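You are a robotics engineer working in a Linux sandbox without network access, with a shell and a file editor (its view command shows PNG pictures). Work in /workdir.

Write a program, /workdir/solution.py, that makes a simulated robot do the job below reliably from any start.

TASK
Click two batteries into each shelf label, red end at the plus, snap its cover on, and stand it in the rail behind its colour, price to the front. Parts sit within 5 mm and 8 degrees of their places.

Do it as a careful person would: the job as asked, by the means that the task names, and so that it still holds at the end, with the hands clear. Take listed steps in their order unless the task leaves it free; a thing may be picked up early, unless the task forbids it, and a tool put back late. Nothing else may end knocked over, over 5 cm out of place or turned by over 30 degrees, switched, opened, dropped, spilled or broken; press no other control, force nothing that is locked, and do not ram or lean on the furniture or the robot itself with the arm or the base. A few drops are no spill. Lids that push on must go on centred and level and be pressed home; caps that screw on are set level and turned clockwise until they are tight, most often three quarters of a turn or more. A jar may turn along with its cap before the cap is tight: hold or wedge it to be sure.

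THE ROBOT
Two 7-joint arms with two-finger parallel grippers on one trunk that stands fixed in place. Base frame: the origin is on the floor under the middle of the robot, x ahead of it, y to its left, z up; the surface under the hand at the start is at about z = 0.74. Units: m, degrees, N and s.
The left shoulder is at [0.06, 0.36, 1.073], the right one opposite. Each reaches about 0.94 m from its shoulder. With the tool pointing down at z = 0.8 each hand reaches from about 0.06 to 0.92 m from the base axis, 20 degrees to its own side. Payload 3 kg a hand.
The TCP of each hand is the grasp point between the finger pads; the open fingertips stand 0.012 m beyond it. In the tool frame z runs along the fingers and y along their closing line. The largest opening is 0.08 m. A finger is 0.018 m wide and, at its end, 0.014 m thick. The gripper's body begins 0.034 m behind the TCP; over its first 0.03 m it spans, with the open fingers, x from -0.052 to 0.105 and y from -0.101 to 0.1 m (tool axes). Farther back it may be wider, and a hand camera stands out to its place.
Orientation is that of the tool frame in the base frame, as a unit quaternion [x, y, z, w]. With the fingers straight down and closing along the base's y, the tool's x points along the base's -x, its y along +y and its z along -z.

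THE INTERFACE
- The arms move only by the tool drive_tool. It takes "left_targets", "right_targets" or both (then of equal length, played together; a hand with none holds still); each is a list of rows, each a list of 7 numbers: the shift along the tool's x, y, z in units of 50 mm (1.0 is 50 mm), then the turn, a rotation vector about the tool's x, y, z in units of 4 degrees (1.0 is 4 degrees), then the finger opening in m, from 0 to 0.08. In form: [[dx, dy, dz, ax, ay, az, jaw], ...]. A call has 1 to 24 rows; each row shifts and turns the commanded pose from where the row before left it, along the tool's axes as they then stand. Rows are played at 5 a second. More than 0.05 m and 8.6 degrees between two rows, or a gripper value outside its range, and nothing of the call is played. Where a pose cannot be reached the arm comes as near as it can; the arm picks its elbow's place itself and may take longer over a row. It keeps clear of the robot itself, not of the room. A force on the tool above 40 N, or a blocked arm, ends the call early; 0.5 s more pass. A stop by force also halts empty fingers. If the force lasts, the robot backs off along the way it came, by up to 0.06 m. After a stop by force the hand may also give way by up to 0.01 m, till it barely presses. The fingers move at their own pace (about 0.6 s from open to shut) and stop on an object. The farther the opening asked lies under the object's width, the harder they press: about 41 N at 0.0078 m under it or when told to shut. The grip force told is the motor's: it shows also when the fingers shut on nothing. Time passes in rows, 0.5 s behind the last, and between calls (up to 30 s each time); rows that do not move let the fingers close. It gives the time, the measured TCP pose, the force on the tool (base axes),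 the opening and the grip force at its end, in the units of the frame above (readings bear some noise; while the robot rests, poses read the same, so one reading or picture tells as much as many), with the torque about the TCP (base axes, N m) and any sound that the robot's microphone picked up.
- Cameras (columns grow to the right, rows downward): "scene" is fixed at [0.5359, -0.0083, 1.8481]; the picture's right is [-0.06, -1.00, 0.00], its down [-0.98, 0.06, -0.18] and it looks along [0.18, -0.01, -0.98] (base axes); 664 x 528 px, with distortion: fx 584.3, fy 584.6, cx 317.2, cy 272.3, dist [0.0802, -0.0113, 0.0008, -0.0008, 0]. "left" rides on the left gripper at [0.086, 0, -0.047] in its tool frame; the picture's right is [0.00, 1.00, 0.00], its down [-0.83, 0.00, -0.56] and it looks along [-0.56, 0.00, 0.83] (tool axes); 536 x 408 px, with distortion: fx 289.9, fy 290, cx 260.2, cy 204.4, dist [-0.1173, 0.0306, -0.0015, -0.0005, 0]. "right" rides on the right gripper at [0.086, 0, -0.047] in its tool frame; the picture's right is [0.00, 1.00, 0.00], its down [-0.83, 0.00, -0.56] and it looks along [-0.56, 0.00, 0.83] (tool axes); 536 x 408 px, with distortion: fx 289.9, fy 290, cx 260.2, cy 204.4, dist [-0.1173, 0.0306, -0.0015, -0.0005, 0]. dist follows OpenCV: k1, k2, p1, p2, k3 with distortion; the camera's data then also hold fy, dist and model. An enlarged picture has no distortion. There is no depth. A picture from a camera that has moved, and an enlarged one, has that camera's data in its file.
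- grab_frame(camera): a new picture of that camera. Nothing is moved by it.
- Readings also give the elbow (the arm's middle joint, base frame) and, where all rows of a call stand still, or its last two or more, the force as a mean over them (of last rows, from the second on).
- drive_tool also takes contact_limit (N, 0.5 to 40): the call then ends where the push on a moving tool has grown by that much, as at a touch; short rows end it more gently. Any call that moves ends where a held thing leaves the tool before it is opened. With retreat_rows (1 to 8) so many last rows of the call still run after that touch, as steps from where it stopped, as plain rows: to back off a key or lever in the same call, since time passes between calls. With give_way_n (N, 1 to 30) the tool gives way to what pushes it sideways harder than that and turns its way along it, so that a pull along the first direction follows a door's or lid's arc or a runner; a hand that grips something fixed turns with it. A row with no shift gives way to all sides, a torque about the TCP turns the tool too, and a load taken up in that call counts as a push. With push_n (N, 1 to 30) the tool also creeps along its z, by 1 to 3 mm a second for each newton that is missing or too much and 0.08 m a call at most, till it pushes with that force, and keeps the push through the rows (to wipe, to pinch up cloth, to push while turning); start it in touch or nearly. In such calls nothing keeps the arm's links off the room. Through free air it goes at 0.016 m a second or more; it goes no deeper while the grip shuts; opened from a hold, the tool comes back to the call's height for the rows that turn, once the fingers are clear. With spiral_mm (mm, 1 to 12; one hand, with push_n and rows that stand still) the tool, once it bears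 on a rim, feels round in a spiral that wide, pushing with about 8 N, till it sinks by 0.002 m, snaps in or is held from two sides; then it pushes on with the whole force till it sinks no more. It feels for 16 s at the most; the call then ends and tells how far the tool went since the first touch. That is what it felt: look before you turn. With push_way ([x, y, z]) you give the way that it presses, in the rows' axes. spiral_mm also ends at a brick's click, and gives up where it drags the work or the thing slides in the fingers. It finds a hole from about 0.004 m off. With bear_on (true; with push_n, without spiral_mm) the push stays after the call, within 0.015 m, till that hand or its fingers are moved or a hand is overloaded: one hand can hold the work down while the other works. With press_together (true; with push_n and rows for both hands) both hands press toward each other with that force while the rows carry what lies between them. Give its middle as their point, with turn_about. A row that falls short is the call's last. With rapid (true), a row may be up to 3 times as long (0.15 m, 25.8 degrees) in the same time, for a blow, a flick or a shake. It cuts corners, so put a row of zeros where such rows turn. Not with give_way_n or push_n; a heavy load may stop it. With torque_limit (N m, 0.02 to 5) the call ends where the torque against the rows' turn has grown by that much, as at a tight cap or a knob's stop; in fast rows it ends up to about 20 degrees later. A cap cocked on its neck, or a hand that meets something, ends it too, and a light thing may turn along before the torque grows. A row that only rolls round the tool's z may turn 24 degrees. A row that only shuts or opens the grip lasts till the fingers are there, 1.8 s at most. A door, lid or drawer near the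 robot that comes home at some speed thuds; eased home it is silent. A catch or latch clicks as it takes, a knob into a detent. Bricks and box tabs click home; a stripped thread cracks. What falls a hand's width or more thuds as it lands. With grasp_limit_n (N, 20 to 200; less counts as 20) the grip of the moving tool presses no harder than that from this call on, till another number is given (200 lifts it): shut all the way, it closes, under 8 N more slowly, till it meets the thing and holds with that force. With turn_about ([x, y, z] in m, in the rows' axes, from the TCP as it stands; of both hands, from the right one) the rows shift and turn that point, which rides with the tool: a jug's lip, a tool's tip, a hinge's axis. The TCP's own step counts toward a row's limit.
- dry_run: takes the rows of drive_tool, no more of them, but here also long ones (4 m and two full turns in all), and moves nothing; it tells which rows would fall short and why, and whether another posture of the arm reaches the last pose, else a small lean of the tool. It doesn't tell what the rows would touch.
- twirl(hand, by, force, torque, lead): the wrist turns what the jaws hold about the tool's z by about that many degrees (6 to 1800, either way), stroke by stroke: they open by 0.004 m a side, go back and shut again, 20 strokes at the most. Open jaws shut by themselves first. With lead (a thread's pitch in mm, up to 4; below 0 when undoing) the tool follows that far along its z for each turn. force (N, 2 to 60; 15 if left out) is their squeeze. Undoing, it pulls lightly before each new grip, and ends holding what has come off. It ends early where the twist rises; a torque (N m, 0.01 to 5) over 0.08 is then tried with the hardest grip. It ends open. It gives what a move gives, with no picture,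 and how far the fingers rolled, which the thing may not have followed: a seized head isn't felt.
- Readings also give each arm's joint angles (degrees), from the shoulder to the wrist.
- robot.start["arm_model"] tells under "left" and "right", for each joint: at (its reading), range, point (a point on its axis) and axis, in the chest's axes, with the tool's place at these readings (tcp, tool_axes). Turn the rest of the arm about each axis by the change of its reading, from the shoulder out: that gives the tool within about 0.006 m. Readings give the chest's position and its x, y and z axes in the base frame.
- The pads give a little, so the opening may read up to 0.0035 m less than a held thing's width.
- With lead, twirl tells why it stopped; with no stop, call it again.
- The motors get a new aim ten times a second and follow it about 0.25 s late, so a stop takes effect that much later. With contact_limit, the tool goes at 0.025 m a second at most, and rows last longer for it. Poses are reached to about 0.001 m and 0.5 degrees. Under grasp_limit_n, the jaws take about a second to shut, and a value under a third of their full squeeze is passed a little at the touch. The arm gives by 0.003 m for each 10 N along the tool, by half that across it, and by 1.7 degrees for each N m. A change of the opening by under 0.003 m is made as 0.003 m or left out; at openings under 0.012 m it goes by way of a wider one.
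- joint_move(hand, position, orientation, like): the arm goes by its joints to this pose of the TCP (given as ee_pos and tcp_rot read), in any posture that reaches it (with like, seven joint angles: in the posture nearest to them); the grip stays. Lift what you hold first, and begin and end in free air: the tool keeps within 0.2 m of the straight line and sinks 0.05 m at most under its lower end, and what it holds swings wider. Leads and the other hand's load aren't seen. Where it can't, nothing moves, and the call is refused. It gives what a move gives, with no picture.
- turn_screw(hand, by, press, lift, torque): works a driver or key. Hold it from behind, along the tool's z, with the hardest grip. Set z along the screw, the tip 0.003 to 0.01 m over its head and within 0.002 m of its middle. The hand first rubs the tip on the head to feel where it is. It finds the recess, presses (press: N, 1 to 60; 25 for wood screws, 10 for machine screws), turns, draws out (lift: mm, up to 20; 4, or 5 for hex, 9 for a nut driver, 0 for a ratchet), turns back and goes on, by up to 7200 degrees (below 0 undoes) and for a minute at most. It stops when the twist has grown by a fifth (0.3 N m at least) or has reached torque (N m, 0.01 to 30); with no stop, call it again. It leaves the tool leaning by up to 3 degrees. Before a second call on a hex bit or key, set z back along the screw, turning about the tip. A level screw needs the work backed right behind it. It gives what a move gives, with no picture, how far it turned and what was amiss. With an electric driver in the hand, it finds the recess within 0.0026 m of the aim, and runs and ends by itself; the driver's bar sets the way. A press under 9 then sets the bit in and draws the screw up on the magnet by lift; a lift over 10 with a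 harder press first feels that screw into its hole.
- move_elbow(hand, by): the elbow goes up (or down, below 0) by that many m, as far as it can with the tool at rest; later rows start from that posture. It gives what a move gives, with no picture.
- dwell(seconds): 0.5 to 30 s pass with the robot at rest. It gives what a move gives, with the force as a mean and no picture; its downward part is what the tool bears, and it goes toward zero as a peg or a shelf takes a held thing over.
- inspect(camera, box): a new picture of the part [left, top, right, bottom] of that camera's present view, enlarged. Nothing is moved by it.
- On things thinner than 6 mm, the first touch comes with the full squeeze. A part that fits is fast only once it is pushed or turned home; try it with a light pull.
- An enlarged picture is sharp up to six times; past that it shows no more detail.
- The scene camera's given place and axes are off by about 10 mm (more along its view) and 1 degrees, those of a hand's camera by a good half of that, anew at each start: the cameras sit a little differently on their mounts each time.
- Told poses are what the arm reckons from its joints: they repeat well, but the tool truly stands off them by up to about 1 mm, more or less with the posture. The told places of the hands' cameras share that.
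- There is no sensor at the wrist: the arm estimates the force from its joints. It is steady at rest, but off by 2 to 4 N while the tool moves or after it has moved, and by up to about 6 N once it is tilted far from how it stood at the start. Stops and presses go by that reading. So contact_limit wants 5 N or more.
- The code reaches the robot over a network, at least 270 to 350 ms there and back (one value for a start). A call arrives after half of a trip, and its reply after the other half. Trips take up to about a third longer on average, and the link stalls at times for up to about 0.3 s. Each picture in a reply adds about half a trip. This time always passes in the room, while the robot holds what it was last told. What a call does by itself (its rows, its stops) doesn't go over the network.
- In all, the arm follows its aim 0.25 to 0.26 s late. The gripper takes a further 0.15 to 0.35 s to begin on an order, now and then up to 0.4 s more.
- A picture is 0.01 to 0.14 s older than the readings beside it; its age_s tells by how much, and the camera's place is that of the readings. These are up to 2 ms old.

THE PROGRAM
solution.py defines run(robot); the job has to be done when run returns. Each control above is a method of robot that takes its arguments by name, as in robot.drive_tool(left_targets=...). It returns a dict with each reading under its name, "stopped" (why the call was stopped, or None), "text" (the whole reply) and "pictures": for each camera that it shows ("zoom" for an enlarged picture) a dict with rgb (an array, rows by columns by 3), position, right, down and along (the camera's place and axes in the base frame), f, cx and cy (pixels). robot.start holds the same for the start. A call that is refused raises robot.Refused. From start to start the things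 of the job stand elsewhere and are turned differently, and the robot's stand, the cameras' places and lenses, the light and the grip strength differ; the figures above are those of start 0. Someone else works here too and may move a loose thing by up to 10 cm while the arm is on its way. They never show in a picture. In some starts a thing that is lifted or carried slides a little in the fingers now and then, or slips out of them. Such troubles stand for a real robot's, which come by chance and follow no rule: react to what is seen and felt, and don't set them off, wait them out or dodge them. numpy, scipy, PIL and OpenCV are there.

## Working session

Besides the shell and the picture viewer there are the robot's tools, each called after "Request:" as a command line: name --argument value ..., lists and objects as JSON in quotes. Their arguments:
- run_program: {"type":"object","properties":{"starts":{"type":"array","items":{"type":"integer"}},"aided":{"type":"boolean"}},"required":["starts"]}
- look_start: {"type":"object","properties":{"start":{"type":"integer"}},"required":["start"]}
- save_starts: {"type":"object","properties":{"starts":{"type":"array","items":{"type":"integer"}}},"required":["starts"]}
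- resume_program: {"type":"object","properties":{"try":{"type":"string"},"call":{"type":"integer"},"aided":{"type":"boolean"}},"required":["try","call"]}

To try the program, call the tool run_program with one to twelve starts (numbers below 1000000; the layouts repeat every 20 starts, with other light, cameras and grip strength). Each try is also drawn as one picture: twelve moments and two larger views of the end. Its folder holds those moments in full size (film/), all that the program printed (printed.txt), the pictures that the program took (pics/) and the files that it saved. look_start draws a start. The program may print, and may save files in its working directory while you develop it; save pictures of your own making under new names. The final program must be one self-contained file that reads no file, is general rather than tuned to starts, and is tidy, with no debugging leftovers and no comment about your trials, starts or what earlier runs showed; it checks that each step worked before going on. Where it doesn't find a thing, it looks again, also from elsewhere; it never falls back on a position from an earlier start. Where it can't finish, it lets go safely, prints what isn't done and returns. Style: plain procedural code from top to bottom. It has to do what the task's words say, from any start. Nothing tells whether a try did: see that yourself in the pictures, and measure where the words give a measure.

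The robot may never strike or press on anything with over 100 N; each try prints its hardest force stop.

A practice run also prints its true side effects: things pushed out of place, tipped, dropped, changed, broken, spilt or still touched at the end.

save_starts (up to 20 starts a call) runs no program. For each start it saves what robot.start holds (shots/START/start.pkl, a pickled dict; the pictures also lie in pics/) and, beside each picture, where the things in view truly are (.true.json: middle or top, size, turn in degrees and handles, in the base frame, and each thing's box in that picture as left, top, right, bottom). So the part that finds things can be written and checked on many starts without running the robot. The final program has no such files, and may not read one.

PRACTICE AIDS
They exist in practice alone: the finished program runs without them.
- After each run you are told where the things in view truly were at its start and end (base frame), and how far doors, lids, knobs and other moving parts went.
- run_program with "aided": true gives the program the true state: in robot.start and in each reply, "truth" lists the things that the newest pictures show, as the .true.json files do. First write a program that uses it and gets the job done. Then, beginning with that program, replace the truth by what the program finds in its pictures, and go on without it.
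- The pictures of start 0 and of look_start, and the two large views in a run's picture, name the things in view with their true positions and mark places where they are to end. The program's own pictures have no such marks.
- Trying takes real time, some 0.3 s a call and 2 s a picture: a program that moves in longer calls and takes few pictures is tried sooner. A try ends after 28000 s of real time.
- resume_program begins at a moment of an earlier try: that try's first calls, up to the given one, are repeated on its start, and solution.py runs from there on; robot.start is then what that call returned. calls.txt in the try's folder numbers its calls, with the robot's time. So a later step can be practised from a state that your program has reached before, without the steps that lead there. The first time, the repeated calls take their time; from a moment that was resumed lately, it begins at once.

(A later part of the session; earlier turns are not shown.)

```bash
cd /workdir; cat dev/src/20_vision.py
```

```text
# -------------------------------------------------------------------- vision

def ramp(values, low, high):
    return np.clip((values - low) / (high - low), 0.0, 1.0)


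def tone_maps(rgb):
    """For each pixel, how well it fits each of TONES, from 0 to 1."""
    hue = cv2.cvtColor(rgb, cv2.COLOR_RGB2HSV)[..., 0]
    peak = rgb.max(axis=2) + 6
    strength = (peak - 6 - rgb.min(axis=2)) / peak
    greenness = (rgb[..., 1] - (rgb[..., 0] + rgb[..., 2]) / 2) / peak
    warmth = (rgb[..., 0] - rgb[..., 2]) / peak
    glare = ramp(peak, 235, 255)          # overexposed colours are paler

    def band(middle, half, weakest):
        inside = 1 - ramp(np.abs(wrap(hue - middle)), half - 3, half + 3)
        return inside * ramp(strength, weakest - 0.05, weakest + 0.05)

    red = band(3, 15, 0.47)
    pink = band(325, 36, 0.22 - 0.15 * glare) * (1 - red)
    grey = (1 - ramp(greenness, 0.08, 0.14)) * (1 - ramp(strength, 0.25, 0.35)) * (1 - pink * glare)
    slate = grey * (1 - ramp(greenness, 0.025, 0.065)) * (1 - ramp(warmth, -0.03, 0.05))
    return np.dstack([pink, band(55, 15, 0.44 - 0.1 * glare), band(189, 16, 0.30), red,
                      band(228, 22, 0.40), grey, slate, band(138, 35, 0.13) * ramp(greenness, 0.08, 0.14)])


def white_balance(rgb):
    """Channel gains that give the green board its usual tint, if it is in view."""
    smooth = cv2.GaussianBlur(rgb.astype(np.float32), (0, 0), 1.5)
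    board = smooth[tone_maps(smooth)[..., TONES.index("green")] > 0.8]
    if len(board) < 2000:
        return np.ones(3, np.float32)
    tint = np.median(board, axis=0)
    return (np.array([0.735, 1.0, 0.87]) * tint[1] / tint).astype(np.float32)


def camera_pose(picture):
    pose = frame(*picture["position"])
    axes = np.array([picture["right"], picture["down"], picture["along"]]).T
    pose[:3, :3] = Rotation.from_matrix(axes).as_matrix()
    return pose


def make_view(picture, camera, gains, blockers=()):
    rgb = cv2.GaussianBlur(picture["rgb"].astype(np.float32), (0, 0), 0.8)
    rgb *= gains ** (1 - ramp(rgb.max(axis=2, keepdims=True), 235, 252))
    return Record(rgb=rgb, tones=tone_maps(rgb), camera=camera, blockers=list(blockers),
                  f=picture["f"], centre=np.array([picture["cx"], picture["cy"]]),
                  dist=np.array(picture.get("dist", (0, 0))[:2]))


def project(view, points):
    local = (points - view.camera[:3, 3]) @ view.camera[:3, :3]
    flat = local[..., :2] / np.maximum(local[..., 2:], 1e-4)
    spread = np.minimum((flat ** 2).sum(axis=-1, keepdims=True), 2.0)
    return flat * (1 + view.dist[0] * spread + view.dist[1] * spread ** 2) * view.f + view.centre


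def in_picture(view, pixels, margin=0):
    size = np.array(view.rgb.shape[1::-1])
    return ((pixels >= margin) & (pixels <= size - 1 - margin)).all(axis=-1)


def tones_at(view, pixels, tone=slice(None)):
    columns = np.clip(np.rint(pixels[..., 0]), 0, view.rgb.shape[1] - 1).astype(int)
    rows = np.clip(np.rint(pixels[..., 1]), 0, view.rgb.shape[0] - 1).astype(int)
    return view.tones[rows, columns, tone]


def top_view(view, xs, ys, z):
    """The tone maps on a level grid; what the camera does not see is zero."""
    points = np.stack(np.meshgrid(xs, ys, [z], indexing="ij"), axis=-1).reshape(-1, 3)
    pixels = project(view, points)
    seen = in_picture(view, pixels)
    seen[seen] = ~hidden(points[seen], view.camera[:3, 3], view.blockers)
    return (tones_at(view, pixels) * seen[:, None]).reshape(len(xs), len(ys), -1)


def showing_edges(camera, blockers, model, pose):
    """The edge points that show, with their outward directions across the line of sight."""
    eye = carry(inv(pose), camera[:3, 3])
    sight = eye - model.edges["point"]
    edges = model.edges[((sight * model.edges["front"]).sum(axis=1) > 0)
                        & ((sight * model.edges["back"]).sum(axis=1) < 0)]
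    across = unit(np.cross(eye - edges["point"], edges["along"]))
    across *= np.sign((across * edges["out"]).sum(axis=1, keepdims=True))
    edges["point"] += across * edges["rounding"][:, None]
    seen = ~hidden(edges["point"], eye, model.boxes + moved(blockers, inv(pose)))
    return edges[seen], across[seen] @ pose[:3, :3].T


def match_edges(view, model, pose, reach):
    """Look for each edge point in the picture, up to reach from where it should be."""
    edges, across = showing_edges(view.camera, view.blockers, model, pose)
    points = carry(pose, edges["point"])
    pixels = project(view, points)
    inside = in_picture(view, pixels, 6)
    edges, across, points, pixels = edges[inside], across[inside], points[inside], pixels[inside]
    if len(edges) < 8:
        return None
    normals = unit(across @ view.camera[:3, :2])
    scale = view.f / np.median((points - view.camera[:3, 3]) @ view.camera[:3, 2])
    width, span = int(np.clip(0.001 * scale, 3, 7)), int(max(2, reach * scale))

    steps = np.arange(-span - width, span + width) + 0.5
    line = pixels[:, None] + steps[None, :, None] * normals[:, None]
    sums = np.cumsum(np.pad(tones_at(view, line, edges["tone"][:, None]), ((0, 0), (1, 0))), axis=1)
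    contrast = (2 * sums[:, width:-width] - sums[:, :-2 * width] - sums[:, 2 * width:]) / width
    best = (contrast * (1 - 0.3 * np.linspace(-1, 1, 2 * span + 1) ** 2)).argmax(axis=1)
    found = contrast[np.arange(len(best)), best] > 0.3

    # The edge lies where the colour is halfway between those of its two sides.
    offsets = (best - span).astype(float)
    for _ in range(2):
        line = pixels[:, None] + (offsets[:, None] + np.linspace(-width, width, 13))[..., None] * normals[:, None]
        colours = cv2.remap(view.rgb, line.astype(np.float32), None, cv2.INTER_LINEAR,
                            borderMode=cv2.BORDER_REPLICATE)
        inner, outer = colours[:, :3].mean(axis=1), colours[:, -3:].mean(axis=1)
        share = ((colours.mean(axis=1) - outer) * (inner - outer)).sum(axis=1)
        share /= ((inner - outer) ** 2).sum(axis=1) + 1e-6
        offsets += np.clip((share - 0.5) * 2 * width * 13 / 12, -width / 3, width / 3)
    return Record(points=edges["point"], normals=normals, found=found,
                  pixels=pixels + offsets[:, None] * normals,
                  noise=np.maximum(0.6, (0.00025 + edges["play"]) * scale))


def misfit(view, match, pose):
    """How far each matched point lies from its edge, in units of the noise."""
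    errors = project(view, carry(pose, match.points)) - match.pixels
    return (errors * match.normals).sum(axis=1) / match.noise


def softened(errors):
    """Errors for a least squares fit in which outliers count little."""
    return np.sign(errors) * np.sqrt(np.log1p(errors ** 2))


def fit(view, model, guess, shifts, turns, reach=0.004):
    """Fit a model near a guess that is sure to within these shifts and turns (its own axes).

    Returns the pose and the share of its edge points that agree with the picture.
    """
    spread = np.maximum(np.r_[shifts, np.radians(turns)], 1e-6)
    step = np.zeros(6)
    for reach_now in (reach, reach / 2, 0.0015, 0.001):
        match = match_edges(view, model, guess @ nudge(step * spread), reach_now)
        if match is None or match.found.sum() < 8:
            return guess, 0.0
        slack = max(1.0, reach_now / 0.0015)

        def errors(trial):
            off = misfit(view, match, guess @ nudge(trial * spread))[match.found]
            return np.r_[0.5 * softened(off / slack), trial]

        step = least_squares(errors, step, method="lm", xtol=1e-4, ftol=1e-4).x
    pose = guess @ nudge(step * spread)
    return pose, agreement(view, model, pose)


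def surest(fits):
    """Of several poses, each with its share, the one that agrees best."""
    return max(fits, key=lambda found: found[1], default=(None, 0.0))


def agreement(view, model, pose, spared=0.5):
    """The share of edge points that are where they should be; some may be out of sight."""
    match = match_edges(view, model, pose, 0.001)
    if match is None:
        return 0.0
    good = match.found & (np.abs(misfit(view, match, pose)) < 2.5)
    return good.sum() / max(len(good), len(showing_edges(view.camera, [], model, pose)[0]) * (1 - spared))


def search(view, thing, rest, middle, radius):
    """The two best poses of a thing that lies near middle as rest says, turned any of its ways."""
    cell, margin = 0.0015, 50
    reach = int(radius / cell)
    grid = cell * np.arange(-reach - margin, reach + margin + 1)
    eye, level = view.camera[:3, 3], S.board_top + 0.008
    tones = cv2.GaussianBlur(top_view(view, middle[0] + grid, middle[1] + grid, level), (0, 0), 0.8)
    windows = np.lib.stride_tricks.sliding_window_view(tones, (2 * reach + 1,) * 2, axis=(0, 1))
    yaws = np.arange(-thing.turn, thing.turn, 6)
    scores = np.zeros((len(yaws), 2 * reach + 1, 2 * reach + 1))
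    for score, yaw in zip(scores, yaws):
        pose = frame(*middle[:2], S.board_top, yaw) @ rest
        edges, across = showing_edges(view.camera, [], thing.model, pose)
        for sign in (1, -1):
            rays = carry(pose, edges["point"]) - sign * 0.0022 * across - eye
            spots = eye[:2] + rays[:, :2] * (level - eye[2]) / rays[:, 2:] - middle[:2]
            cells = np.clip(np.rint(spots / cell).astype(int) + margin, 0, 2 * margin)
            score += sign * windows[cells[:, 0], cells[:, 1], edges["tone"]].mean(axis=0)
    poses = []
    while len(poses) < 2 and scores.max() > 0.25:
        turn, row, column = np.unravel_index(scores.argmax(), scores.shape)
        poses.append(frame(middle[0] + (row - reach) * cell, middle[1] + (column - reach) * cell,
                           S.board_top, yaws[turn]) @ rest)
        similar = np.abs(wrap(yaws - yaws[turn])) < 25
        scores[similar, max(0, row - 8):row + 9, max(0, column - 8):column + 9] = 0
    return poses
```

```bash
cd /workdir; cat dev/src/30_motion.py dev/src/40_scene.py
```

```text
# -------------------------------------------------------------------- motion

def note(reply):
    """Keep the readings of a reply, and tell whether its call was stopped."""
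    for hand in S.hands:
        hand.pose = frame(*reply[hand.name + "_ee_pos"])
        hand.pose[:3, :3] = Rotation.from_quat(reply[hand.name + "_tcp_rot"]).as_matrix()
        hand.width = reply[hand.name + "_gripper_width"]
        hand.push = reply[hand.name + "_wrist_force"][2]
        hand.joints = np.array(reply[hand.name + "_joint angles"])
    heard = [line for line in reply.get("text", "").splitlines() if "heard" in line]
    S.snapped |= any("snap" in line for line in heard)
    S.popped |= any("pop" in line for line in heard)
    return bool(reply.get("stopped"))


def bearing(hand, pose):
    """A tool's lean (a level rotation vector), its spin, and the wrist's twist from its middle."""
    axis = np.cross((0, 0, -1), pose[:3, 2])
    lean = unit(axis) * np.arctan2(norm(axis), -pose[2, 2])
    middle = heading(pose[:3, 3] - hand.shoulder) - 45 * hand.side
    twist = wrap(heading(-cv2.Rodrigues(-lean)[0] @ pose[:3, 0]) - middle)
    return lean, middle + twist, twist


def ease(hand, pose):
    """How easily the arm takes a pose: 1 and more is comfortable, below 0 is out of reach."""
    stretch = norm(carry(pose, (0, 0, -0.21)) - hand.shoulder)
    return min((0.805 - stretch) / 0.04, (150 - abs(bearing(hand, pose)[2])) / 25)


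def poses_between(hand, start, goal, stride):
    """Poses along a straight line, turning the way that stays inside the wrist's range."""
    first, last = (np.r_[pose[:3, 3], lean, spin] for pose in (start, goal)
                   for lean, spin, _ in [bearing(hand, pose)])
    span = last - first
    count = int(max(norm(span[:3]) / stride, (np.degrees(norm(span[3:6])) + abs(span[6])) / 8)) + 1
    return [nudge(each[:6]) @ pointing(spin=each[6]) for each in np.linspace(first, last, count + 1)]


def drive(hand, goals, stride=0.04, rest=False, **options):
    """Go through these poses, and tell whether the arm was stopped on the way.

    The rows start from the measured pose, so each call takes out the error of the last.
    """
    steps = []
    for start, goal in zip([hand.pose] + goals, goals):
        if not alike(start, goal, 1e-6, 1e-3):
            poses = poses_between(hand, start, goal, stride)
            steps += [difference(*pair) for pair in zip(poses, poses[1:])]
    rows = [np.r_[step[:3] / 0.05, np.degrees(step[3:]) / 4, hand.opening].tolist()
            for step in steps + [np.zeros(6)] * (2 if rest else 0)]
    hand.parked = False
    for first in range(0, len(rows), 24):
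        if note(S.robot.drive_tool(**{hand.name + "_targets": rows[first:first + 24]}, **options)):
            return True
    return False


def check_grips():
    for hand in S.hands:
        if hand.load and hand.width < hand.span - 0.005:
            thing, hand.load = hand.load, None
            raise Setback(f"the {thing.name} has slipped out of the {hand.name} hand")


def move(hand, *goals, stride=0.04, rest=False):
    stopped = drive(hand, list(goals), stride, rest)
    check_grips()
    if stopped:
        raise Setback(f"the {hand.name} arm was stopped on its way")
    if not alike(hand.pose, goals[-1], 0.015, 6):
        raise Setback(f"the {hand.name} arm did not get where it should")


def raised(pose, height):
    """A pose lifted to at least this height over the board."""
    return frame(z=max(0.0, S.board_top + height - pose[2, 3])) @ pose


def travel(hand, goal):
    """Go to a pose over all that is in the way; a load is kept low, so that it cannot fall far."""
    body = finger_boxes(hand.width) + finger_boxes(hand.opening) + palm_boxes()
    body += moved(hand.load.model.boxes, hand.hold) if hand.load else []
    others = obstacles(hand.load) + [level_with(0.015)]
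    for height in np.arange(0.03 if hand.load else 0.065, 0.19, 0.005):
        start, end = raised(hand.pose, height), raised(goal, height)
        if all(clearance(moved(body, pose), others) > 0.01 for pose in poses_between(hand, start, end, 0.02)):
            break
    move(hand, start, end, goal, stride=0.02 if hand.load else 0.045, rest=True)


def feel_to(hand, goal, way=(0, 0, -1), distance=0.025):
    """Close in on a pose along this way, gently; tells how far short a touch has ended it."""
    way = np.array(way, float)
    before = frame(*-distance * way) @ goal
    for _ in range(3):
        if not alike(hand.pose, before, 0.0015, 0.8):
            move(hand, before, stride=0.02)
    for short, stride in ((0.008, 0.005), (0.002, 0.0025), (0.0, 0.0025)):
        if drive(hand, [frame(*-short * way) @ goal], stride, contact_limit=8):
            break
    check_grips()
    return (goal[:3, 3] - hand.pose[:3, 3]) @ way


def grip(hand, opening):
    hand.opening = min(opening, 0.08)
    note(S.robot.drive_tool(**{hand.name + "_targets": [[0, 0, 0, 0, 0, 0, hand.opening]]},
                            grasp_limit_n=SQUEEZE))


def park(hand):
    """Take a hand out of the way, and its arm back to an ordinary posture."""
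    if hand.parked:
        return
    goal = pointing(0.42, 0.43 * hand.side, S.board_top + 0.24)
    move(hand, raised(hand.pose, 0.135), goal)
    if np.abs(hand.joints - hand.first_joints)[[2, 4]].max() > 30:
        note(S.robot.joint_move(hand=hand.name, position=goal[:3, 3].tolist(),
                                orientation=Rotation.from_matrix(goal[:3, :3]).as_quat().tolist(),
                                like=hand.first_joints.tolist()))
    hand.parked = True


def make_room_for(hand):
    park(S.left if hand is S.right else S.right)



# --------------------------------------------------------------------- scene
# A thing has a pose, a model, the ways it usually lies ("rests"), the ways it
# may lie on something else ("perches"), how far it can be turned either way,
# and the ways to take it ("grasps").

FACE_UP = frame(z=PLATE[2] + COVER[2], roll=180)


def grasps_at(tips, width, offsets, cost=0.0):
    """Ways to close the fingers along y with their tips at this pose; the plainest cost least."""
    return [Record(width=width, cost=cost + 12 * abs(offset) + abs(lean) / 50,
                   pose=tips @ pointing(offset, 0, 0.00015 * abs(lean), spin, lean) @ frame(z=-FINGERTIP))
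            for lean in (0, 20, -20) for offset in {sign * each for each in offsets for sign in (1, -1)}
            for spin in (0, 180)]


def tipped(model, rests, pitches, rolls=()):
    """These rests, tipped either way by these angles, with the lowest edge on the ground."""
    tips = [frame(pitch=each) for each in pitches] + [frame(roll=each) for each in rolls]
    turns = [way @ rest for tip in tips for way in (tip, inv(tip)) for rest in rests]
    return [frame(z=-carry(turn, model.edges["point"])[:, 2].min()) @ turn for turn in turns]


def new_battery(pose=None):
    model, tips = battery_model(), frame(z=-0.0013)
    grasps = (grasps_at(tips, 2 * BATTERY_RADIUS, (0, 0.008, 0.015, 0.022))
              + grasps_at(frame(roll=16) @ tips, 2 * BATTERY_RADIUS, (0, 0.008), 0.3)
              + grasps_at(frame(roll=-16) @ tips, 2 * BATTERY_RADIUS, (0, 0.008), 0.3)
              + grasps_at(frame(z=-0.0025, yaw=90), BATTERY_LENGTH + 0.001, (0, 0.0055), 0.5))
    heights = CRADLE_AXIS, BATTERY_RADIUS, PLATE[2] + BATTERY_RADIUS + BATTERY_REST
    return Record(kind="battery", name="battery", tone="blue", pose=pose, model=model, turn=180, grasps=grasps,
                  rests=[frame(z=height) for height in heights], perches=tipped(model, [frame()], (16, 32)))


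def new_cover(pose=None):
    grasps = [grasp for height, cost in ((0.0032, 0), (0.007, 0.3), (0.01, 0.6))
              for yaw, width in ((0, COVER[1]), (90, COVER[0]))
              for grasp in grasps_at(frame(z=height, yaw=yaw), width, (0, 0.012, 0.022), cost + yaw / 900)]
    return Record(kind="cover", name="cover", tone="slate", pose=pose, model=cover_top_model(), turn=90,
                  rests=[frame()], grasps=grasps,
                  perches=[frame(z=0.013)] + tipped(cover_model(), [frame()], (16,), (16,)))


def new_label(colour):
    tag = Record(kind="rail", name=f"{colour} tag", tone=colour, pose=None, model=tag_model(colour),
                 turn=48, rests=[frame(z=TAG_HEIGHT)], perches=[])
    label = Record(kind="label", name=f"{colour} label", tone=colour, pose=None, turn=180,
                   tag=tag, done=False)
    return equip(label, [], False)


def equip(label, filled, covered):
    """Note which parts a label has; its looks, rests and grasps follow from that."""
    label.filled, label.covered = filled, covered
    label.model = label_model(label.tone, filled, covered)
    label.rests = [frame(), FACE_UP] if covered else [frame()]
    angles = (18, 50, 85) if covered else (16,)
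    label.perches = ([frame(z=0.013) @ rest for rest in label.rests]
                     + tipped(label.model, label.rests, angles, angles))
    tips = ([frame(0.003, 0, 0.0052), frame(z=0.009, roll=180)] if covered
            else [frame(0.003, 0, 0.0023)])
    label.grasps = [grasp for each in tips for grasp in grasps_at(each, PLATE[1], (0, 0.015, 0.027))]
    if not covered:
        label.grasps += grasps_at(tips[0] @ frame(z=0.0022), PLATE[1], (0, 0.015, 0.027), 0.5)
    return label


def standing_pose(label):
    return label.tag.pose @ frame(POCKET_X - PLATE[2] / 2, 0, PLATE[0] / 2 - 0.0005, pitch=90)


def face_up(pose):
    return pose[2, 2] < 0


def loose_things():
    return S.batteries + S.covers + [label for label in S.labels if label.pose is not None and not label.done]


def known_things():
    things = S.labels + [label.tag for label in S.labels] + S.batteries + S.covers
    return [thing for thing in things if thing.pose is not None]


def bulk(thing):
    return moved(thing.model.boxes, thing.pose)


def obstacles(*ignored):
    return S.cradles + [each for thing in known_things() if thing not in ignored for each in bulk(thing)]


def level_with(height):
    """A box that fills all room up to this height over the board."""
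    return box((0, 2), (-2, 2), (0, S.board_top + height))


def plain_view(picture):
    """The view of a picture, with the camera where the picture says it is."""
    return make_view(picture, camera_pose(picture), white_balance(picture["rgb"]))


def look(hand, *things):
    """A view from a hand's camera; it is enlarged round the given things, if there are any."""
    if hand.load:
        hand.load.pose = hand.pose @ hand.hold
    camera = hand.pose @ hand.mount
    if things:
        points = np.vstack([carry(thing.pose, thing.model.edges["point"]) for thing in things])
        pixels = project(Record(**{**vars(hand.whole), "camera": camera}), points)
        size = np.array(hand.whole.rgb.shape[1::-1])
        low = np.clip(pixels.min(axis=0) - 35, 0, size - 100)
        high = np.clip(pixels.max(axis=0) + 35, low + 100, size)
        reply = S.robot.inspect(camera=hand.name, box=[int(each) for each in (*low, *high)])
        picture = reply["pictures"]["zoom"]
    else:
        picture = S.robot.grab_frame(camera=hand.name)["pictures"][hand.name]
    if hand.gains is None:
        hand.gains = white_balance(picture["rgb"])
    view = make_view(picture, camera, hand.gains,
                     grown(moved(finger_boxes(hand.width), hand.pose), 0.0015))
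    view.hand, view.tool = hand, hand.pose
    return view


def past(view, boxes):
    """The same view, knowing that these boxes hide what is behind them."""
    return Record(**{**vars(view), "blockers": view.blockers + grown(boxes, 0.001)})


def inside_board(pose):
    """How far a pose is from the nearest edge of the board; below 0 it is outside."""
    return min(*(pose[:2, 3] - S.board[:, 0]), *(S.board[:, 1] - pose[:2, 3]))


def ground_at(pose):
    return S.board_top - BOARD_THICKNESS * (inside_board(pose) < 0)


def nearest_rest(thing, pose):
    return min(thing.rests, key=lambda rest: abs(ground_at(pose) + rest[2, 3] - pose[2, 3])
               + (face_up(rest) != face_up(pose)))


def lowest_rest(thing, pose):
    return min(thing.rests, key=lambda rest: (face_up(rest) != face_up(pose), rest[2, 3]))


def possible(thing, pose):
    """Whether a loose thing can be at a pose: not inside the rail or a label, nor part of a label."""
    for label in S.labels if thing.kind != "rail" else ():
        if label.tag.pose is not None and clearance(moved(thing.model.boxes, pose), bulk(label.tag)) < -0.004:
            return False
        if label.pose is None:
            continue
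        if thing.kind == "cover" and label.covered and gap(pose, label.pose @ cover_seat()) < 0.025:
            return False
        if thing.kind == "battery":
            seats = [label.pose @ battery_seat(bay) for bay in label.filled]
            if (any(gap(pose, seat) < 0.007 and pose[:3, 0] @ seat[:3, 0] > 0.9 for seat in seats)
                    or clearance([(pose, np.zeros(3))], bulk(label)[:1]) < 0):
                return False
    return True


def measure(view, thing, guess):
    """Fit a thing near a guess. It is taken to lie flat, unless it clearly is propped up."""
    pose, share = fit(view, thing.model, guess, (0.01, 0.01, 0.006),
                      (0 if thing.kind == "battery" else 6, 6, 8))
    ground, eye = ground_at(pose), view.camera[:3, 3]
    rest = nearest_rest(thing, pose if eye[2] < ground + 0.2 else guess)     # heights show only from close by
    spot = eye + (pose[:3, 3] - eye) * (eye[2] - ground - rest[2, 3]) / (eye[2] - pose[2, 3])
    lying = fit(view, thing.model, frame(*spot[:2], ground, heading(pose[:3, 0])) @ rest,
                (0.005, 0.005, 0), (0, 0, 5), 0.002)
    propped = pose[2, 3] > ground + lowest_rest(thing, pose)[2, 3] + 0.0015
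    choices = [lying, (pose, share) if propped else (lying[0], 0.84 * share)]
    if lying[1] < 0.84 * share:
        choices.reverse()
    return next((each for each in choices if possible(thing, each[0])), (None, 0.0))


def locate(view, thing, rests, middle, radius):
    """The best pose of a thing that lies near middle, and its agreement; earlier rests come first."""
    best = None, 0.0
    for rest in rests:
        if best[1] < SURE:
            found = surest(measure(view, thing, pose) for pose in search(view, thing, rest, middle, radius))
            best = found if found[1] > 1.08 * best[1] else best
    return best


def sight(view, thing):
    """Measure a thing that should be about where it was seen last."""
    near = [other for other in known_things() if other is not thing and gap(other.pose, thing.pose) < 0.1]
    blocked = past(view, [each for other in near if thing.kind != "battery" for each in bulk(other)])
    pose, share = measure(blocked, thing, thing.pose)
    for each, rests in ((blocked, thing.rests), (blocked, thing.perches), (view, thing.rests)):
        if share < (FOUND + 0.1 if rests is thing.perches else SURE + 0.05):
            other = locate(each, thing, rests, thing.pose[:3, 3], 0.03)
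            pose, share = other if other[1] > share + 0.05 else (pose, share)
    if share < GLIMPSED or share < FOUND and not alike(pose, thing.pose, 0.004, 4):
        raise Setback(f"the {thing.name} is not where it was")
    thing.pose = pose


def examine(hand, thing, viewpoint):
    """Measure a thing from close by, and return the view."""
    make_room_for(hand)
    travel(hand, viewpoint)
    view = look(hand, thing)
    sight(view, thing)
    return view


def check_parts(view, label):
    """Strike off the parts that a label is seen to lack."""
    share = agreement(view, label.model, label.pose)
    for filled in () if face_up(label.pose) else ([0, 1], [0], [1], []):
        if (set(filled) <= set(label.filled)
                and agreement(view, label_model(label.tone, filled), label.pose) > share + 0.1):
            equip(label, filled, False)
            raise Setback(f"a part has come off the {label.name}")


def find_board(views):
    """The board's outline, from the largest green area in these views."""
    xs, ys = np.arange(0.2, 1.1, 0.005), np.arange(-0.95, 0.95, 0.005)
    green = np.max([top_view(view, xs, ys, S.board_top)[..., TONES.index("green")]
                    for view in views], axis=0)
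    mask = cv2.morphologyEx((green > 0.6).astype(np.uint8), cv2.MORPH_OPEN, np.ones((3, 3)))
    count, regions = cv2.connectedComponents(cv2.dilate(mask, np.ones((21, 21))))
    if count < 2:
        raise Setback("the board is not in sight")
    rows, columns = np.nonzero(mask & (regions == np.bincount(regions[mask > 0]).argmax()))
    S.board = np.array([np.percentile(xs[rows], (0.3, 99.7)), np.percentile(ys[columns], (0.2, 99.8))])


def blobs(view, tone, width):
    """The middles of patches of a tone that are at least this wide, on and round the board."""
    cell, own = 0.002, view.camera[1, 3]
    xs = np.arange(S.board[0, 0] - 0.04, S.board[0, 1] + 0.05, cell)
    ys = np.arange(own - 0.27, own + 0.27, cell)
    mask = top_view(view, xs, ys, S.board_top + 0.01)[..., TONES.index(tone)] > 0.5
    mask = cv2.morphologyEx(np.pad(mask, 4).astype(np.uint8), cv2.MORPH_CLOSE, np.ones((3, 3)))
    depth = cv2.GaussianBlur(cv2.distanceTransform(mask, cv2.DIST_L2, 3), (0, 0), 1.0)[4:-4, 4:-4].copy()
    middles = []
    while depth.max() * cell > width / 2 and len(middles) < 16:
        row, column = np.unravel_index(depth.argmax(), depth.shape)
        middles.append(np.array([xs[row], ys[column]]))
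        cv2.circle(depth, (int(column), int(row)), int((0.02 + width) / cell), 0, -1)
    return [middle for middle in middles if abs(middle[1] - own) < 0.24]


def detect(views, thing, width, radius, wanted=1):
    """The poses at which such things show, the surest first; doubtful ones count if too few are sure."""
    spots = [(view, middle) for view in views for middle in blobs(view, thing.tone, width)]
    found = []
    for rests in (thing.rests, thing.perches):
        for view, middle in spots:
            if not any(share > SURE and norm(pose[:2, 3] - middle) < radius for pose, share in found):
                found.append(locate(view, thing, rests, middle, radius))
        poses, shares = [], []
        for pose, share in sorted(found, key=lambda each: -each[1]):
            if share > GLIMPSED and all(gap(pose, other) > width + 0.012 for other in poses):
                poses.append(pose)
                shares.append(share)
        if sum(share > SURE - 0.05 for share in shares) >= wanted:
            return poses[:wanted]
    return poses


def read_rail(views):
    """Find the rail by its row of tags; the labels that stand in it go with it.

    The order of the colours is settled once all three have shown in one picture.
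    """
    tags = [(view, label, pose) for view in views for label in S.labels
            for pose in detect([view], label.tag, 0.008, 0.03)]
    fits = []
    for order in S.orders:
        slots = {colour: frame(y=POCKET_PITCH * (index - 1)) for index, colour in enumerate(order)}
        rail = Record(kind="rail", rests=[frame(z=TAG_HEIGHT)],
                      model=joined([placed(tag_model(colour), slots[colour]) for colour in order]))
        for view, label, pose in tags:
            pose = measure(view, rail, pose @ inv(slots[label.tone]))[0]
            fits.append((pose, agreement(view, rail.model, pose, spared=0), order, slots))
    if surest(fits)[1] < 0.3:
        raise Setback("the rail is not in sight")
    pose, share, order, slots = surest(fits)
    if share > 0.75:
        S.orders = [order]
    for label in S.labels:
        label.tag.pose = pose @ slots[label.tone]
        if label.done:
            label.pose = standing_pose(label)


def find_label(views, label):
    """Find a lying label. After a pop, one that does not show with its cover may have lost it."""
    for covered in (True, False) if label.covered and S.popped else (label.covered,):
        for pose in detect(views, equip(new_label(label.tone), label.filled, covered), 0.008, 0.04):
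            equip(label, label.filled, covered)
            return pose
    return None


def read_scene(views):
    """Find the rail, the labels and the loose parts in the views of a survey."""
    read_rail(views)
    for label in S.labels:
        if not label.done:
            label.pose = find_label(views, label)
    bare = [label for label in S.labels if not label.covered]
    empty_bays = sum(2 - len(label.filled) for label in bare)
    S.covers = [new_cover(pose) for pose in detect(views, new_cover(), 0.03, 0.025, len(bare))]
    S.batteries = [new_battery(pose) for pose in detect(views, new_battery(), 0.004, 0.02, empty_bays)]


def calibrate(hand, views):
    """Find how the camera sits on the hand, from pictures of a label taken from several sides."""
    for label in S.labels:
        label.pose = find_label(views, label)
    labels = [label for label in S.labels if label.pose is not None]
    if not labels:
        raise Setback("no label is in sight")
    label = min(labels, key=lambda each: norm(each.pose[:3, 3] - hand.shoulder))
    way = label.pose[:3, 3] - hand.shoulder
    outward = frame(*label.pose[:2, 3], S.board_top, yaw=heading(way) + 10 * S.variation,
                    pitch=np.interp(norm(way[:2]), (0.5, 0.78), (14, -16)))
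    make_room_for(hand)
    sightings, pose = [], label.pose
    for aside, distance, spin, lean in ((0.07, 0.13, 0, 0), (-0.07, 0.13, 0, 0), (0, 0.085, 0, -18),
                                        (0, 0.09, 0, 18), (0, 0.07, 80, 0), (0, 0.07, -80, 0)):
        travel(hand, outward @ frame(pitch=-lean) @ pointing(0, aside, distance, spin))
        view = look(hand, label)
        pose, share = surest(fit(view, label.model, guess, (0.01,) * 3, (2, 2, 8), 0.008)
                             for guess in [pose] + search(view, label, frame(), pose[:3, 3], 0.03))
        if share < FOUND:
            raise Setback(f"the {label.name} is not where it was")
        sightings.append((view, match_edges(view, label.model, pose, 0.001)))

    def errors(steps):
        off = [steps[:3] / 0.02, steps[3:6] / 0.05]
        for view, match in sightings:
            view.camera = view.tool @ hand.mount @ nudge(steps[:6])
            off.append(softened(misfit(view, match, pose @ nudge(steps[6:]))[match.found]))
        return np.concatenate(off)

    steps = least_squares(errors, np.zeros(12), x_scale=0.001).x
    errors(steps)
    label.pose = pose @ nudge(steps[6:])
    if min(agreement(view, label.model, label.pose) for view, _ in sightings) < 0.45:
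        raise Setback(f"the {label.name} has moved between two pictures")
    hand.mount = hand.mount @ nudge(steps[:6])
    hand.level = S.board_top + label.pose[2, 3] - ground_at(label.pose)
    S.board_top = np.mean([each.level for each in S.hands if each.level])
    for view in views:
        view.camera = view.tool @ view.hand.mount


def survey():
    """Look along the whole board from above."""
    if S.board is None:
        find_board([plain_view(S.robot.grab_frame(camera=name)["pictures"][name])
                    for name in ("scene", "left", "right")])
    x, y = S.board.mean(axis=1) + (-0.1 + 0.035 * S.variation, 0.04 * S.variation)
    views = []
    for hand, offset in ((S.left, 0.34), (S.left, 0.11), (S.right, -0.11), (S.right, -0.36)):
        make_room_for(hand)
        hand.opening = 0.08
        travel(hand, pointing(x, y + offset, S.board_top + 0.2, 15 * S.variation))
        views.append(look(hand))
    find_board(views)
    for hand in (S.right, S.left):
        if hand.level is None:
            calibrate(hand, views)
    read_scene(views)


def overlook(thing):
    """The nearer hand for a thing, and a pose from which its camera sees it."""
    hand = S.left if thing.pose[1, 3] > 0 else S.right
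    outward = heading(thing.pose[:3, 3] - hand.shoulder)
    back = max(0.01, norm(thing.pose[:2, 3] - hand.shoulder[:2]) - 0.76)
    return hand, pointing(*thing.pose[:2, 3], S.board_top + 0.1, outward) @ frame(back, yaw=20 * S.variation)


def look_closer():
    """Measure the loose things one by one, as some may have fallen next to or on others."""
    for thing in sorted(loose_things(), key=lambda each: (each.kind != "label", each.pose[1, 3])):
        hand, above = overlook(thing)
        try:
            view = examine(hand, thing, above)
            if thing.kind == "label":
                check_parts(view, thing)
        except Setback:
            S.batteries, S.covers = ([each for each in parts if each is not thing]
                                     for parts in (S.batteries, S.covers))
```

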